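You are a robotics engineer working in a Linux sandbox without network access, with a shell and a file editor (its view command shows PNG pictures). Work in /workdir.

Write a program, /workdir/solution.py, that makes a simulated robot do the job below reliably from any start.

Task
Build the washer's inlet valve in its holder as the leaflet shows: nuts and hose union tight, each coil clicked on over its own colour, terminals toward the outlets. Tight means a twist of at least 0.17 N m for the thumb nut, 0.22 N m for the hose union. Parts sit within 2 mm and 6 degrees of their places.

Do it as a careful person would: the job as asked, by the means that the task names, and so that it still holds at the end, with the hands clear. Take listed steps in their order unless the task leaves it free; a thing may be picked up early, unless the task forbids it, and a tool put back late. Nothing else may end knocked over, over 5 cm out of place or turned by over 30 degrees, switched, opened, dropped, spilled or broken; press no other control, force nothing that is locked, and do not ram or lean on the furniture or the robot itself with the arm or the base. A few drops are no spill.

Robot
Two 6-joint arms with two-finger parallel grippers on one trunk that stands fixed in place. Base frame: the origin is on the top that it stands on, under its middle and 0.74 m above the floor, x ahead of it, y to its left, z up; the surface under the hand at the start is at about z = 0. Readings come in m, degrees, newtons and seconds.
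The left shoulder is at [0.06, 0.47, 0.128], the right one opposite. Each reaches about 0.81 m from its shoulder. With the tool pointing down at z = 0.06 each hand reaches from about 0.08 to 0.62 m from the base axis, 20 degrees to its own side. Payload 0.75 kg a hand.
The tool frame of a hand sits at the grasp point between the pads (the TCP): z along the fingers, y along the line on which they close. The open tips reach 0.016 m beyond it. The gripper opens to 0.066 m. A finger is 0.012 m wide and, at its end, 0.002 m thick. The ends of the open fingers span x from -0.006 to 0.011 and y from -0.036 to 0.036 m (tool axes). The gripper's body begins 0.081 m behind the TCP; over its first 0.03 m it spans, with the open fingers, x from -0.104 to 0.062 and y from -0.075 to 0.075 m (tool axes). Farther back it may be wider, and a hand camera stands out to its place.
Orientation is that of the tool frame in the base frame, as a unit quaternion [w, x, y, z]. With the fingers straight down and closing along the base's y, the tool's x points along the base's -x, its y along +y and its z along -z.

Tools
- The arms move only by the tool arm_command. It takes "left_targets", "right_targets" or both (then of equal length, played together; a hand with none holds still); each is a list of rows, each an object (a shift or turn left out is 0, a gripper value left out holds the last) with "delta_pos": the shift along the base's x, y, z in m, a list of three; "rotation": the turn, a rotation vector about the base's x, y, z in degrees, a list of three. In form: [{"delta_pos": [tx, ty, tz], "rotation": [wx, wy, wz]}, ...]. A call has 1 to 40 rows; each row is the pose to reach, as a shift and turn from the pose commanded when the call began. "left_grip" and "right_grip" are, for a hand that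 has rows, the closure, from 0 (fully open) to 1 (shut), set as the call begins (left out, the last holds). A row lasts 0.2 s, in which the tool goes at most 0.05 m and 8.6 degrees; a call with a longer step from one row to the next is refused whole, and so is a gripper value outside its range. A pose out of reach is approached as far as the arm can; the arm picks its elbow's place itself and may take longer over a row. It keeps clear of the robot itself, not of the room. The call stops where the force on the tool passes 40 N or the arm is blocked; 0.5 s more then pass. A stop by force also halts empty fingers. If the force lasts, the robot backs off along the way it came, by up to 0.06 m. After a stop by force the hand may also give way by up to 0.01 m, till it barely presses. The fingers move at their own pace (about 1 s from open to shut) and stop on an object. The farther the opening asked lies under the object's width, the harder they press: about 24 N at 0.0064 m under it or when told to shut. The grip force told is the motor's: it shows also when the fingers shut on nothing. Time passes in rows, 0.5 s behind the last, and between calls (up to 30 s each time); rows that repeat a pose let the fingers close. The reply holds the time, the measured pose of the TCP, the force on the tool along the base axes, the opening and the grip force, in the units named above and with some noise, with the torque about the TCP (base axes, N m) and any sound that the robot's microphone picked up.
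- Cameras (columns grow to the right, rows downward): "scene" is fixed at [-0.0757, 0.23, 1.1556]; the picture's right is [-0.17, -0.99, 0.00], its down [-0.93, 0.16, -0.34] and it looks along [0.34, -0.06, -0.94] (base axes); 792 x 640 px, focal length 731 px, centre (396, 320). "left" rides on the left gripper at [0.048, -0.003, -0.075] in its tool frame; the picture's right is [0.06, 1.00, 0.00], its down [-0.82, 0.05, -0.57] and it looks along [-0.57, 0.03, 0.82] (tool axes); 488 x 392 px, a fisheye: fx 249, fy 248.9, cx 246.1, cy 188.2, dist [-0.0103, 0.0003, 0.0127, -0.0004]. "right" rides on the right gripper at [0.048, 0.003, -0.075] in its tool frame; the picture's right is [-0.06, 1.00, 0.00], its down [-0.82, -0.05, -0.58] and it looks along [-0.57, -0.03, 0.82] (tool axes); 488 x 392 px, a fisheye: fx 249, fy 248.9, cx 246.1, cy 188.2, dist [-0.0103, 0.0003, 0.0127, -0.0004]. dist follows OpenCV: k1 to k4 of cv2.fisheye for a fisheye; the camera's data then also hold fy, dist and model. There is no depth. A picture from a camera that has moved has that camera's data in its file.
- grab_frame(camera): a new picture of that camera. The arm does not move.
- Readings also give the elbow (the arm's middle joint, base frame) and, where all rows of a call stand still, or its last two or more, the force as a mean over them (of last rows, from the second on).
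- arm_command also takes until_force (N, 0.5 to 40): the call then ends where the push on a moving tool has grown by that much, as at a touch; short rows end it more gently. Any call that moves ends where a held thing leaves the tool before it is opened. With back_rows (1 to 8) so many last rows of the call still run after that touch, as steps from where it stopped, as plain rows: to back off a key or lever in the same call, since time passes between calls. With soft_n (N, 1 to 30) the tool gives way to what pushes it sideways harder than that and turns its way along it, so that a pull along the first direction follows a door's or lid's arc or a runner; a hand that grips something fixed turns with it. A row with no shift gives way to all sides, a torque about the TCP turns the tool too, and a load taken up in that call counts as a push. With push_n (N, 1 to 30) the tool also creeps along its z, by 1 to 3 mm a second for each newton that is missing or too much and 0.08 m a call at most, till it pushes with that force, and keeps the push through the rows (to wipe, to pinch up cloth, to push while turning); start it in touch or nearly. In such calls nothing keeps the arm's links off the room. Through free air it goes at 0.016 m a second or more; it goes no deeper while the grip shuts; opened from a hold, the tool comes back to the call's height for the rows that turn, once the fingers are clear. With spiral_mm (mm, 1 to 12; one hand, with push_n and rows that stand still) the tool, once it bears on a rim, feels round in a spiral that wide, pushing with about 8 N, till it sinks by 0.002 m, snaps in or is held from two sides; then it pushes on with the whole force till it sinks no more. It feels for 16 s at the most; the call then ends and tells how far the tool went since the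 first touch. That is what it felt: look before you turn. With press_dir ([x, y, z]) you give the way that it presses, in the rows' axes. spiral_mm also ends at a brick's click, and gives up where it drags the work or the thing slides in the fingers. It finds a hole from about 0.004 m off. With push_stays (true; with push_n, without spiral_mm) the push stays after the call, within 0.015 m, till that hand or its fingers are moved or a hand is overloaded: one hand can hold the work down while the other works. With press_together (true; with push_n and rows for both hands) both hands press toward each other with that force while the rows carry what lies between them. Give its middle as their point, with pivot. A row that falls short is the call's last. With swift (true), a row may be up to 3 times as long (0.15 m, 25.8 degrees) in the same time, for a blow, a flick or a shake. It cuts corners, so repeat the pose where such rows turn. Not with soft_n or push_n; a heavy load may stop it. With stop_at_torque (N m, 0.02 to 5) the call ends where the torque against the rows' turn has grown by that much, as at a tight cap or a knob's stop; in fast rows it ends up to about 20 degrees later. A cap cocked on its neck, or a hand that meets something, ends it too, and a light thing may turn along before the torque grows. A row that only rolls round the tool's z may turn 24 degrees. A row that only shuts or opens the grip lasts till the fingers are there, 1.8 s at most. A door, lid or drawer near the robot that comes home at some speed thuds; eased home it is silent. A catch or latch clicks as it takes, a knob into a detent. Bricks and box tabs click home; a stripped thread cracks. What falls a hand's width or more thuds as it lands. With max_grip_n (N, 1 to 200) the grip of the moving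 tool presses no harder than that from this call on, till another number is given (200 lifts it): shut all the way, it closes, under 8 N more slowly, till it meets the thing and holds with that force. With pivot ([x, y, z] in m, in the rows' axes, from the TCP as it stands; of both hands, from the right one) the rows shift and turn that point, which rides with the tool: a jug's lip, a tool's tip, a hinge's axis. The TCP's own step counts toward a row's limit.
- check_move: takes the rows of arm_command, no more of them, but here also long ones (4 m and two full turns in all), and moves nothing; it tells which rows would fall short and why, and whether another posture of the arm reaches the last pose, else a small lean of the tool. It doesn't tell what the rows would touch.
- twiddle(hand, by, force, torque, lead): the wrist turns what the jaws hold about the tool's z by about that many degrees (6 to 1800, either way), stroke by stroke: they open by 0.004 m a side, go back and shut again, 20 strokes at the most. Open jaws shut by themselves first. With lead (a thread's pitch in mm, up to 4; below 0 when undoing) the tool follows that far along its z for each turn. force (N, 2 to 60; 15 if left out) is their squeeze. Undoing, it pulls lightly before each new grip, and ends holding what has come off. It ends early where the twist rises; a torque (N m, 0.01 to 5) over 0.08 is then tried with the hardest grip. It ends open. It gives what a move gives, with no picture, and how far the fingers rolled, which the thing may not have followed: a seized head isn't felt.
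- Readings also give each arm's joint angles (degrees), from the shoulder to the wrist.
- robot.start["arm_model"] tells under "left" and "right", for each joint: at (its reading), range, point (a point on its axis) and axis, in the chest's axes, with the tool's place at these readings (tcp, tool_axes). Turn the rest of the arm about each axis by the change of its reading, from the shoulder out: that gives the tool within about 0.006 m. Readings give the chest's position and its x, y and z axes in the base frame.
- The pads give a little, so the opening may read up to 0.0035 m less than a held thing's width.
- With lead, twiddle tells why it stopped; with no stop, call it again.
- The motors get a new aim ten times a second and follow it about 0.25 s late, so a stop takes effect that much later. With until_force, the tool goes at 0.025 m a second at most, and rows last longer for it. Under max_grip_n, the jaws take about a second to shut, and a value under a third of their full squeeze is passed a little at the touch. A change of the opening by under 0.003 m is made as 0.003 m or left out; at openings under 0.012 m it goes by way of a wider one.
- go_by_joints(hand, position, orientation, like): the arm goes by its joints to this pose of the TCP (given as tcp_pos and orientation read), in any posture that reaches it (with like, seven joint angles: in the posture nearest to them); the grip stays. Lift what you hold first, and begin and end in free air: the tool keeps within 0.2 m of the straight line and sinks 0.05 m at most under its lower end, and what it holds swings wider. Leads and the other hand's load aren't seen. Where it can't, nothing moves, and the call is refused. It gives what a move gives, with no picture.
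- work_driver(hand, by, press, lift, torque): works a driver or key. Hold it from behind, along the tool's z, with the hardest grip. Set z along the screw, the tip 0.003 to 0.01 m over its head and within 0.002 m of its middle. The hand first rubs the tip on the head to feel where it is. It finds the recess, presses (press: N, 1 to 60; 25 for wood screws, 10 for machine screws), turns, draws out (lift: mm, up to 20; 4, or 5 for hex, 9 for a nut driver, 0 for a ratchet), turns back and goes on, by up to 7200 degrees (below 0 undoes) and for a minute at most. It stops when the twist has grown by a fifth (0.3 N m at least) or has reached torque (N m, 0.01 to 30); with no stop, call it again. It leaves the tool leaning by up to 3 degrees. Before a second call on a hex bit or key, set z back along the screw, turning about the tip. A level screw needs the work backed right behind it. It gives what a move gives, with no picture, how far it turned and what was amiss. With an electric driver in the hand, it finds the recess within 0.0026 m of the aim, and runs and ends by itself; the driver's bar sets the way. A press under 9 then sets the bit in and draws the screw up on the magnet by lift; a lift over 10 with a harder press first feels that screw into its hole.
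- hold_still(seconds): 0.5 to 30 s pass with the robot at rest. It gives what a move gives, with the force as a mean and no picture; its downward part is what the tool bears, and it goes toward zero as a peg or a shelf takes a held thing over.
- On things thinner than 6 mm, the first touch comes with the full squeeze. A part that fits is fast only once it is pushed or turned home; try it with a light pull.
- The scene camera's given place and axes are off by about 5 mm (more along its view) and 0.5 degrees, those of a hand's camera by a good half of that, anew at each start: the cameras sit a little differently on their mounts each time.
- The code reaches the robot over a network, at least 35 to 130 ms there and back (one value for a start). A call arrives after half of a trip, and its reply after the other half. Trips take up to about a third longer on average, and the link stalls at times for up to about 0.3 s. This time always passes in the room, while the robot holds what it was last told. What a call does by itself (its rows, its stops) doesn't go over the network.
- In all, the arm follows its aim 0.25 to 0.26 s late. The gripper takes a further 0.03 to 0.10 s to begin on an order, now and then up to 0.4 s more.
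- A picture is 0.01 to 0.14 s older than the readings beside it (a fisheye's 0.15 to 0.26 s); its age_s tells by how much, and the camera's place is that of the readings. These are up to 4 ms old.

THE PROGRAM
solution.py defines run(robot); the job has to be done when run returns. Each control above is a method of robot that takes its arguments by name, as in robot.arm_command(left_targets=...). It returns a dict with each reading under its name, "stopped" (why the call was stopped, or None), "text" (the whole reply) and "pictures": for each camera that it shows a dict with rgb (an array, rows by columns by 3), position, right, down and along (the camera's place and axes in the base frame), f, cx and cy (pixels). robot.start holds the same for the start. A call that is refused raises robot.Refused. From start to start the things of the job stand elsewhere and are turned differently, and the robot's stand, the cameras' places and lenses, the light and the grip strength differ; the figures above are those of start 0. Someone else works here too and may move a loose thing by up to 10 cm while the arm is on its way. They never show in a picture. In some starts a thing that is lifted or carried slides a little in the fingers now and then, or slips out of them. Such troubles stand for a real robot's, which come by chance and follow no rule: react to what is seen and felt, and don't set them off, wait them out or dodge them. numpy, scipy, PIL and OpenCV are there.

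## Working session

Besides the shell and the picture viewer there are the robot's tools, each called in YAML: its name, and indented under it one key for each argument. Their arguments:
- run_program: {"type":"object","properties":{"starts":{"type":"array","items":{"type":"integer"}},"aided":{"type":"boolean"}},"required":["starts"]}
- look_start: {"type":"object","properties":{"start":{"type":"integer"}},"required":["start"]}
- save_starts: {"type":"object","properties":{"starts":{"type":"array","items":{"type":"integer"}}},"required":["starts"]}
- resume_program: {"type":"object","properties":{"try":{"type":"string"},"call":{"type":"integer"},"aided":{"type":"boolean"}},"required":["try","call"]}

Start 0 reads:
time_s: 0.0
left_tcp_pos: [0.2926, 0.1988, 0.2748]
left_orientation: [-0.004, 0.001, 1.0, 0.005]
left_wrist_force: [0.0, 0.2, -0.8]
left_torque: [-0.03, 0.01, 0.03]
left_opening: 0.066
left_grasp_force: 0.1
left_joint angles: [49.4, 0.8, 0.0, 80.1, 0.0, 99.9, 49.2]
left_elbow: [0.1019, 0.4221, 0.4271]
right_tcp_pos: [0.3519, -0.032, 0.2149]
right_orientation: [-0.005, -0.002, 1.0, -0.007]
right_wrist_force: [0.1, -1.5, -0.2]
right_torque: [0.05, -0.02, -0.04]
right_opening: 0.066
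right_grasp_force: 0.0
right_joint angles: [56.3, 44.4, 0.0, 23.3, 0.1, 113.3, 56.1]
right_elbow: [0.2, -0.2601, 0.3009]
chest position: [0.0001, -0.0, 0.1282]
chest axes: [[1.0, 0.0, 0.0], [0.0, 1.0, 0.0], [0.0, 0.0, 1.0]]
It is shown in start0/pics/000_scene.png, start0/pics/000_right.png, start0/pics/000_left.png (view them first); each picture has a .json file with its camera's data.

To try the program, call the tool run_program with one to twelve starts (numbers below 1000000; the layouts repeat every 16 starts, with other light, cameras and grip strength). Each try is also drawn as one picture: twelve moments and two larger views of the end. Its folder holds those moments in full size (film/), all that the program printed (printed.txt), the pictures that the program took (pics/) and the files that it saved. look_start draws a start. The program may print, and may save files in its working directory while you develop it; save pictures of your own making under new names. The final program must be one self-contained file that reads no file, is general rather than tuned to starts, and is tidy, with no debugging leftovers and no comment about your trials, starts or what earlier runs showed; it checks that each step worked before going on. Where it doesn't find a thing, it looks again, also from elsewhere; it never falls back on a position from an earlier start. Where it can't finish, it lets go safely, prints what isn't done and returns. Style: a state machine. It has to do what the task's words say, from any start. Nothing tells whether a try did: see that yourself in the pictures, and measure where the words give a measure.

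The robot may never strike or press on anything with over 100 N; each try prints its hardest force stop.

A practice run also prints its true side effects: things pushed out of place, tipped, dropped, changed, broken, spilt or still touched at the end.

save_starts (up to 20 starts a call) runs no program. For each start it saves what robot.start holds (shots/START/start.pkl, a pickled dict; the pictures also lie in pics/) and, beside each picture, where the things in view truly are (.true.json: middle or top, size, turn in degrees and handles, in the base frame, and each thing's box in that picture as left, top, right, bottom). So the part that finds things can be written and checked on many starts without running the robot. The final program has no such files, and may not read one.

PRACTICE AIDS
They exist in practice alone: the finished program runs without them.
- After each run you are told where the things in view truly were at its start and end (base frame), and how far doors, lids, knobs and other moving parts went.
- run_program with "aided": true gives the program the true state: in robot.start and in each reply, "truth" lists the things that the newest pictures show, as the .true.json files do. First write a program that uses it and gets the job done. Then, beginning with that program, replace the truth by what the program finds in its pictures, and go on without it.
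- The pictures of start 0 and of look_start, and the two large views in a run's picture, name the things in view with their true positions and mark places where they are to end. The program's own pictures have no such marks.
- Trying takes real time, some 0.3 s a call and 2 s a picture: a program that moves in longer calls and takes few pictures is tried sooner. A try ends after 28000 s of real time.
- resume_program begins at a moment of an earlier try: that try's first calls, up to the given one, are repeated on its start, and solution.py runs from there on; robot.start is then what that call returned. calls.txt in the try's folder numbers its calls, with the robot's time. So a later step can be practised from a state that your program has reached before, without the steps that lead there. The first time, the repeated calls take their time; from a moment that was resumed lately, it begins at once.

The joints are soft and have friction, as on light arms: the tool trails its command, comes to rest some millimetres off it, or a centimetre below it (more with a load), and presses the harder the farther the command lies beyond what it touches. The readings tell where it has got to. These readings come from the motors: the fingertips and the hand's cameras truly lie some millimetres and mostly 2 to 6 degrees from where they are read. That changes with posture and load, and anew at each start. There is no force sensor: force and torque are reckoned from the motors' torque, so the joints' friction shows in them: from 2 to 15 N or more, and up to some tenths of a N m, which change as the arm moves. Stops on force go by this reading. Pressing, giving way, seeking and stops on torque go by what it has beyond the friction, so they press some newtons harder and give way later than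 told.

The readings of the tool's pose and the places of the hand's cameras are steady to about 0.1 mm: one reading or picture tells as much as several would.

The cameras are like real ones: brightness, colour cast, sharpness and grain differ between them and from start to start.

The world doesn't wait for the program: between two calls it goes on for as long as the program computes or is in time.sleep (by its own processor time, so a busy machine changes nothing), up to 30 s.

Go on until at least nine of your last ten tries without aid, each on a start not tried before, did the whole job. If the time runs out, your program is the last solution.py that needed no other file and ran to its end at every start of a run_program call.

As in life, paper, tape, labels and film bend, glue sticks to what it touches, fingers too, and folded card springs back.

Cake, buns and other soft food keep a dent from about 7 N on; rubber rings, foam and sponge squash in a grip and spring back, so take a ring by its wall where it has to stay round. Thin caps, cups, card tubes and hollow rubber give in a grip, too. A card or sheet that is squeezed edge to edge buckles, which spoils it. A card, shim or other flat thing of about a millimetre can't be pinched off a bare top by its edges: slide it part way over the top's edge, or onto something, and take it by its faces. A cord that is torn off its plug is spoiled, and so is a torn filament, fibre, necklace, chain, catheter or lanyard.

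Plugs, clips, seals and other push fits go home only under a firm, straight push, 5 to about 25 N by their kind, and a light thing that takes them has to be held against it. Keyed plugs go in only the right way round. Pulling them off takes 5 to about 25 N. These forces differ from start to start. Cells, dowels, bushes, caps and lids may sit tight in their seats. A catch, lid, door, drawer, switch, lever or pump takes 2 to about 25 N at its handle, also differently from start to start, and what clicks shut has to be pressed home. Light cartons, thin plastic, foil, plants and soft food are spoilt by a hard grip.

```bash
cd /workdir; ls -laR . | head -50; cat start0/pics/*.json; nproc; python3 -V; free -g
```

```text
.:
total 16
drwxr-xr-x  4 agent agent 4096 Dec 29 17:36 .
drwxr-xr-x 22 root  root  4096 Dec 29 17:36 ..
drwxr-xr-x  2 agent agent 4096 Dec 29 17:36 pics
drwxr-xr-x  3 agent agent 4096 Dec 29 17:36 start0

./pics:
total 8
drwxr-xr-x 2 agent agent 4096 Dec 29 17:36 .
drwxr-xr-x 4 agent agent 4096 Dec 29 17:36 ..

./start0:
total 12
drwxr-xr-x 3 agent agent 4096 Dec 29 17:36 .
drwxr-xr-x 4 agent agent 4096 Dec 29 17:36 ..
drwxr-xr-x 2 agent agent 4096 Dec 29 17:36 pics

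./start0/pics:
total 1392
drwxr-xr-x 2 agent agent   4096 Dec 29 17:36 .
drwxr-xr-x 3 agent agent   4096 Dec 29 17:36 ..
-rw-r--r-- 1 agent agent    274 Jan  1  1970 000_left.json
-rw-r--r-- 1 agent agent 278461 Jan  1  1970 000_left.png
-rw-r--r-- 1 agent agent    278 Jan  1  1970 000_right.json
-rw-r--r-- 1 agent agent 289157 Jan  1  1970 000_right.png
-rw-r--r-- 1 agent agent    196 Jan  1  1970 000_scene.json
-rw-r--r-- 1 agent agent 832583 Jan  1  1970 000_scene.png
{"position": [0.2456, 0.195, 0.3501], "right": [-0.0569, 0.9984, 0.0113], "down": [0.8213, 0.0403, 0.5691], "along": [0.5677, 0.0417, -0.8222], "f": 249.0, "cx": 246.1, "cy": 188.2, "fy": 248.9, "dist": [-0.0103, 0.0003, 0.0127, -0.0004], "model": "fisheye", "age_s": 0.191}{"position": [0.3056, -0.0281, 0.2895], "right": [0.0572, 0.9982, -0.0152], "down": [0.8224, -0.0384, 0.5677], "along": [0.5661, -0.0449, -0.8231], "f": 249.0, "cx": 246.1, "cy": 188.2, "fy": 248.9, "dist": [-0.0103, 0.0003, 0.0127, -0.0004], "model": "fisheye", "age_s": 0.224}{"position": [-0.0757, 0.23, 1.1556], "right": [-0.17, -0.9854, 0.0], "down": [-0.9258, 0.1597, -0.3427], "along": [0.3377, -0.0582, -0.9395], "f": 731.1, "cx": 396.0, "cy": 320.0, "age_s": 0.029}2
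Python 3.13.15
               total        used        free      shared  buff/cache   available
Mem:               3           0           3           0           0           3
Swap:              0           0           0
```

View /workdir/start0/pics/000_scene.png

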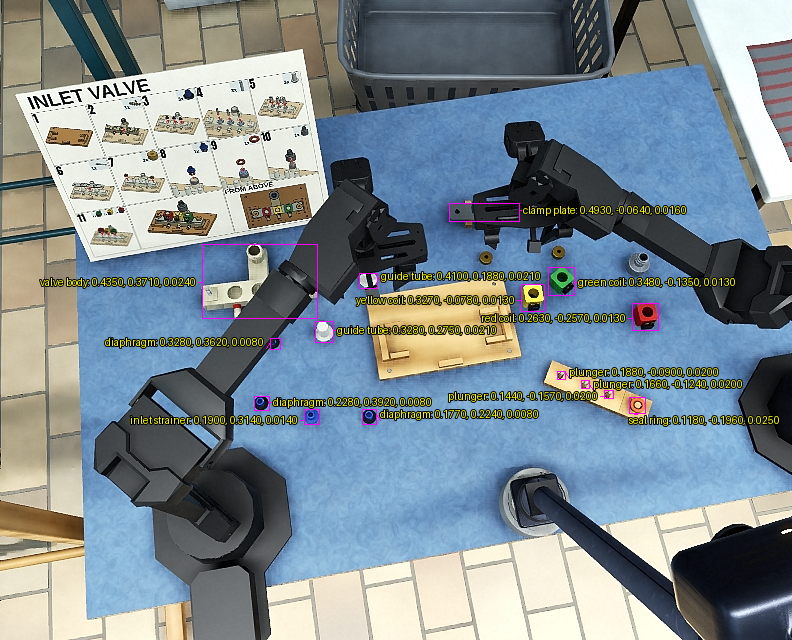

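View /workdir/start0/pics/000_right.png

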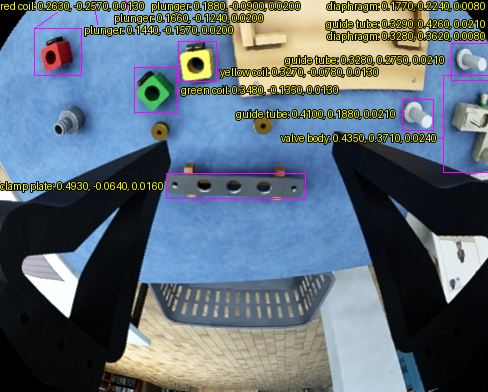

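View /workdir/start0/pics/000_left.png

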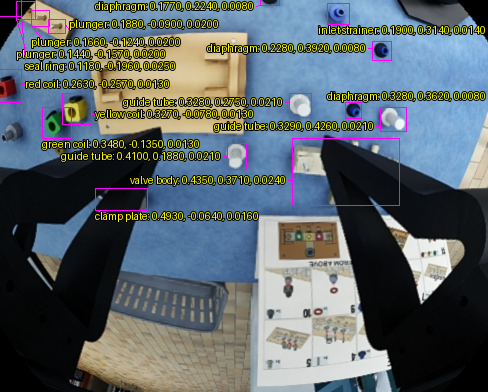

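save_starts:
  starts: [0,1,2,3,4,5,6,7,8,9,10,11,12,13,14,15]

```text
shots/0: start.pkl, pics/000_scene.true.json, pics/000_right.true.json, pics/000_left.true.json
shots/1: start.pkl, pics/000_scene.true.json, pics/000_right.true.json, pics/000_left.true.json
shots/2: start.pkl, pics/000_scene.true.json, pics/000_right.true.json, pics/000_left.true.json
shots/3: start.pkl, pics/000_scene.true.json, pics/000_right.true.json, pics/000_left.true.json
shots/4: start.pkl, pics/000_scene.true.json, pics/000_right.true.json, pics/000_left.true.json
shots/5: start.pkl, pics/000_scene.true.json, pics/000_right.true.json, pics/000_left.true.json
shots/6: start.pkl, pics/000_scene.true.json, pics/000_right.true.json, pics/000_left.true.json
shots/7: start.pkl, pics/000_scene.true.json, pics/000_right.true.json, pics/000_left.true.json
shots/8: start.pkl, pics/000_scene.true.json, pics/000_right.true.json, pics/000_left.true.json
shots/9: start.pkl, pics/000_scene.true.json, pics/000_right.true.json, pics/000_left.true.json
shots/10: start.pkl, pics/000_scene.true.json, pics/000_right.true.json, pics/000_left.true.json
shots/11: start.pkl, pics/000_scene.true.json, pics/000_right.true.json, pics/000_left.true.json
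shots/12: start.pkl, pics/000_scene.true.json, pics/000_right.true.json, pics/000_left.true.json
shots/13: start.pkl, pics/000_scene.true.json, pics/000_right.true.json, pics/000_left.true.json
shots/14: start.pkl, pics/000_scene.true.json, pics/000_right.true.json, pics/000_left.true.json
shots/15: start.pkl, pics/000_scene.true.json, pics/000_right.true.json, pics/000_left.true.json
```

```bash
cd /workdir; ls -la shots/0 shots/0/pics; cat shots/0/pics/000_scene.true.json; echo; python3 -c "
import pickle
s=pickle.load(open('shots/0/start.pkl','rb'))
for k,v in s.items():
    if k=='pictures':
        for c,p in v.items(): print(c,{a:(b.shape if hasattr(b,'shape') else b) for a,b in p.items()})
    else: print(k,v)
"; pip list 2>/dev/null
```

```text
shots/0:
total 2624
drwxr-xr-x  3 agent agent    4096 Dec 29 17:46 .
drwxr-xr-x 18 agent agent    4096 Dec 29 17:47 ..
drwxr-xr-x  2 agent agent    4096 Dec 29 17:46 pics
-rw-r--r--  1 agent agent 2673291 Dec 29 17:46 start.pkl

shots/0/pics:
total 1368
drwxr-xr-x 2 agent agent   4096 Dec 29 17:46 .
drwxr-xr-x 3 agent agent   4096 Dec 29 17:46 ..
-rw-r--r-- 1 agent agent    274 Jan  1  1970 000_left.json
-rw-r--r-- 1 agent agent 257994 Jan  1  1970 000_left.png
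-rw-r--r-- 1 agent agent   2713 Jan  1  1970 000_left.true.json
-rw-r--r-- 1 agent agent    278 Jan  1  1970 000_right.json
-rw-r--r-- 1 agent agent 278097 Jan  1  1970 000_right.png
-rw-r--r-- 1 agent agent   2643 Jan  1  1970 000_right.true.json
-rw-r--r-- 1 agent agent    196 Jan  1  1970 000_scene.json
-rw-r--r-- 1 agent agent 830722 Jan  1  1970 000_scene.png
-rw-r--r-- 1 agent agent   2717 Jan  1  1970 000_scene.true.json
{"time_s": 0.0, "things": [{"name": "valve body", "centre": [0.435, 0.371, 0.024], "size": [0.188, 0.118, 0.048], "yaw": -92.0, "tilt": 0, "foot_top_z": [0.0, 0.048], "box": [202, 244, 317, 318]}, {"name": "diaphragm", "centre": [0.177, 0.224, 0.008], "size": [0.023, 0.023, 0.016], "yaw": -85.0, "tilt": 0, "foot_top_z": [0.0, 0.016], "box": [362, 409, 376, 424]}, {"name": "plunger", "centre": [0.188, -0.09, 0.02], "size": [0.007, 0.007, 0.03], "yaw": -123.0, "tilt": 0, "foot_top_z": [0.005, 0.035], "box": [557, 371, 565, 379]}, {"name": "guide tube", "centre": [0.41, 0.188, 0.021], "size": [0.03, 0.03, 0.042], "yaw": -79.0, "tilt": 0, "foot_top_z": [0.0, 0.042], "box": [359, 273, 377, 288]}, {"name": "diaphragm", "centre": [0.328, 0.362, 0.008], "size": [0.023, 0.023, 0.016], "yaw": -112.0, "tilt": 0, "foot_top_z": [0.0, 0.016], "box": [270, 338, 280, 349]}, {"name": "plunger", "centre": [0.166, -0.124, 0.02], "size": [0.007, 0.007, 0.03], "yaw": -123.0, "tilt": 0, "foot_top_z": [0.005, 0.035], "box": [581, 380, 589, 388]}, {"name": "guide tube", "centre": [0.328, 0.275, 0.021], "size": [0.03, 0.03, 0.042], "yaw": -99.0, "tilt": 0, "foot_top_z": [0.0, 0.042], "box": [315, 321, 333, 342]}, {"name": "diaphragm", "centre": [0.228, 0.392, 0.008], "size": [0.023, 0.023, 0.016], "yaw": -93.0, "tilt": 0, "foot_top_z": [0.0, 0.016], "box": [254, 396, 269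, 410]}, {"name": "plunger", "centre": [0.144, -0.157, 0.02], "size": [0.007, 0.007, 0.03], "yaw": -123.0, "tilt": 0, "foot_top_z": [0.005, 0.035], "box": [604, 390, 613, 398]}, {"name": "guide tube", "centre": [0.329, 0.426, 0.021], "size": [0.03, 0.03, 0.042], "yaw": -105.0, "tilt": 0, "foot_top_z": [0.0, 0.042]}, {"name": "clamp plate", "centre": [0.493, -0.064, 0.016], "size": [0.186, 0.032, 0.004], "yaw": -100.0, "tilt": 0, "foot_top_z": [0.014, 0.018], "box": [449, 203, 519, 221]}, {"name": "inlet strainer", "centre": [0.19, 0.314, 0.014], "size": [0.024, 0.024, 0.028], "yaw": -122.0, "tilt": 0, "foot_top_z": [0.0, 0.028], "box": [304, 409, 319, 424]}, {"name": "seal ring", "centre": [0.118, -0.196, 0.025], "size": [0.024, 0.024, 0.005], "yaw": -123.0, "tilt": 0, "foot_top_z": [0.022, 0.027], "box": [629, 397, 645, 413]}, {"name": "red coil", "centre": [0.263, -0.257, 0.013], "size": [0.03, 0.038, 0.026], "yaw": -93.0, "tilt": 0, "foot_top_z": [0.0, 0.026], "box": [632, 303, 658, 330]}, {"name": "yellow coil", "centre": [0.327, -0.078, 0.013], "size": [0.03, 0.038, 0.026], "yaw": -94.0, "tilt": 0, "foot_top_z": [0.0, 0.026], "box": [521, 284, 544, 311]}, {"name": "green coil", "centre": [0.348, -0.135, 0.013], "size": [0.03, 0.038, 0.026], "yaw": -60.0, "tilt": 0, "foot_top_z": [0.0, 0.026], "box": [548, 267, 574, 295]}]}
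stopped None
text time_s: 0.0
left_tcp_pos: [0.2926, 0.1988, 0.2748]
left_orientation: [-0.004, 0.001, 1.0, 0.005]
left_wrist_force: [0.0, 0.2, -0.8]
left_torque: [-0.03, 0.01, 0.03]
left_opening: 0.066
left_grasp_force: 0.1
left_joint angles: [49.4, 0.8, 0.0, 80.1, 0.0, 99.9, 49.2]
left_elbow: [0.1019, 0.4221, 0.4271]
right_tcp_pos: [0.3519, -0.032, 0.2149]
right_orientation: [-0.005, -0.002, 1.0, -0.007]
right_wrist_force: [0.1, -1.5, -0.2]
right_torque: [0.05, -0.02, -0.04]
right_opening: 0.066
right_grasp_force: 0.0
right_joint angles: [56.3, 44.4, 0.0, 23.3, 0.1, 113.3, 56.1]
right_elbow: [0.2, -0.2601, 0.3009]
chest position: [0.0001, -0.0, 0.1282]
chest axes: [[1.0, 0.0, 0.0], [0.0, 1.0, 0.0], [0.0, 0.0, 1.0]]
time_s 0.0
left_tcp_pos [0.2926, 0.1988, 0.2748]
left_orientation [-0.004, 0.001, 1.0, 0.005]
left_wrist_force [0.0, 0.2, -0.8]
left_torque [-0.03, 0.01, 0.03]
left_opening 0.066
left_grasp_force 0.1
left_joint angles [49.4, 0.8, 0.0, 80.1, 0.0, 99.9, 49.2]
left_elbow [0.1019, 0.4221, 0.4271]
right_tcp_pos [0.3519, -0.032, 0.2149]
right_orientation [-0.005, -0.002, 1.0, -0.007]
right_wrist_force [0.1, -1.5, -0.2]
right_torque [0.05, -0.02, -0.04]
right_opening 0.066
right_grasp_force 0.0
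right_joint angles [56.3, 44.4, 0.0, 23.3, 0.1, 113.3, 56.1]
right_elbow [0.2, -0.2601, 0.3009]
chest position [0.0001, -0.0, 0.1282]
chest axes [[1.0, 0.0, 0.0], [0.0, 1.0, 0.0], [0.0, 0.0, 1.0]]
scene {'position': (3,), 'right': (3,), 'down': (3,), 'along': (3,), 'f': 731.1, 'cx': 396.0, 'cy': 320.0, 'age_s': 0.029, 'rgb': (640, 792, 3)}
right {'position': (3,), 'right': (3,), 'down': (3,), 'along': (3,), 'f': 249.0, 'cx': 246.1, 'cy': 188.2, 'fy': 248.9, 'dist': (4,), 'model': 'fisheye', 'age_s': 0.224, 'rgb': (392, 488, 3)}
left {'position': (3,), 'right': (3,), 'down': (3,), 'along': (3,), 'f': 249.0, 'cx': 246.1, 'cy': 188.2, 'fy': 248.9, 'dist': (4,), 'model': 'fisheye', 'age_s': 0.191, 'rgb': (392, 488, 3)}
arm_model {'left': {'at': [49.37, 0.82, 0.0, 80.07, 0.0, 99.94, 49.21], 'range': [[-175.0, 175.0], [-104.0, 70.0], [0.0, 0.0], [2.0, 178.0], [-175.0, 175.0], [-105.0, 126.0], [-175.0, 175.0]], 'point': [[0.06, 0.47, -0.048], [0.06, 0.47, 0.0], [0.06, 0.47, 0.0], [0.1016, 0.4216, 0.2992], [0.2302, 0.2717, 0.3308], [0.2945, 0.1968, 0.3466], [0.2935, 0.1979, 0.2419]], 'axis': [[0.0, 0.0, -1.0], [0.7589, 0.6512, 0.0], [0.0, 0.0, 0.0], [0.7589, 0.6512, 0.0], [-0.643, 0.7493, -0.1583], [0.7589, 0.6512, -0.0001], [0.0095, -0.011, 0.9999]], 'slides': [False, False, False, False, False, False, False], 'tcp': [0.2926, 0.199, 0.1469], 'tool_axes': [[-1.0, 0.0019, 0.0087], [0.002, 0.9999, 0.011], [-0.0087, 0.011, -0.9999]]}, 'right': {'at': [56.3, 44.4, 0.0, 23.32, 0.08, 113.32, 56.07], 'range': [[-175.0, 175.0], [-104.0, 70.0], [0.0, 0.0], [2.0, 178.0], [-175.0, 175.0], [-105.0, 126.0], [-175.0, 175.0]], 'point': [[0.06, -0.47, -0.048], [0.06, -0.47, 0.0], [0.06, -0.47, 0.0], [0.2001, -0.26, 0.1727], [0.3027, -0.106, 0.2485], [0.3541, -0.029, 0.2864], [0.3529, -0.0305, 0.1817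]], 'axis': [[0.0, 0.0, 1.0], [-0.832, 0.5548, 0.0], [0.0, 0.0, 0.0], [-0.832, 0.5548, 0.0], [0.5134, 0.7699, 0.3791], [-0.8323, 0.5544, 0.0012], [-0.0111, -0.0145, -0.9998]], 'slides': [False, False, False, False, False, False, False], 'tcp': [0.3519, -0.0319, 0.0867], 'tool_axes': [[-0.9999, -0.0037, 0.0104], [-0.0038, 0.9999, -0.0144], [-0.0103, -0.0145, -0.9998]]}}
```

View /workdir/shots/0/pics/000_scene.png

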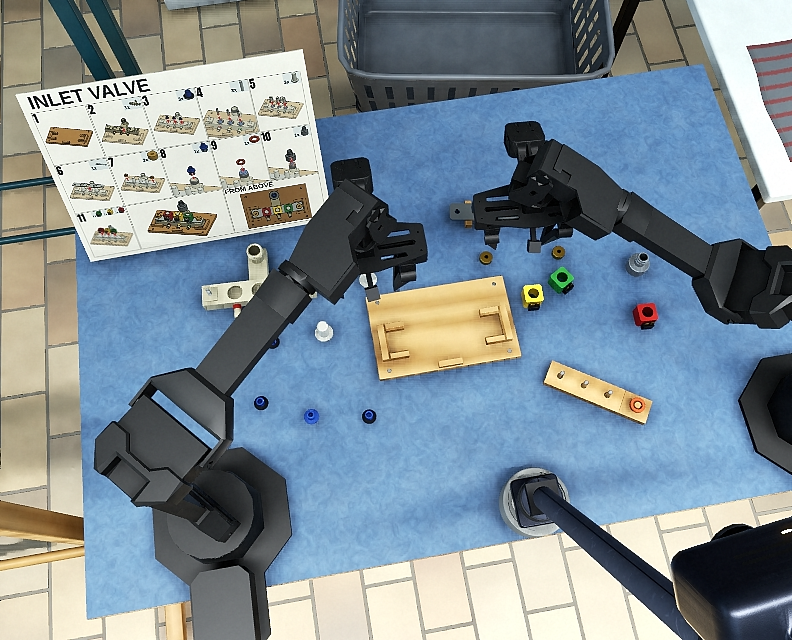

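```bash
cd /workdir; mkdir -p v; python3 -c "
from PIL import Image
im=Image.open('shots/0/pics/000_scene.png').crop((10,40,340,270)).resize((1650,1150),Image.LANCZOS); im.save('v/leaf.png')
for g in range(4):
    W=Image.new('RGB',(792*2,640*2))
    for i in range(4):
        W.paste(Image.open(f'shots/{g*4+i}/pics/000_scene.png'),((i%2)*792,(i//2)*640))
    W.save(f'v/g{g}.png')
"
```

```text
(no output)
```

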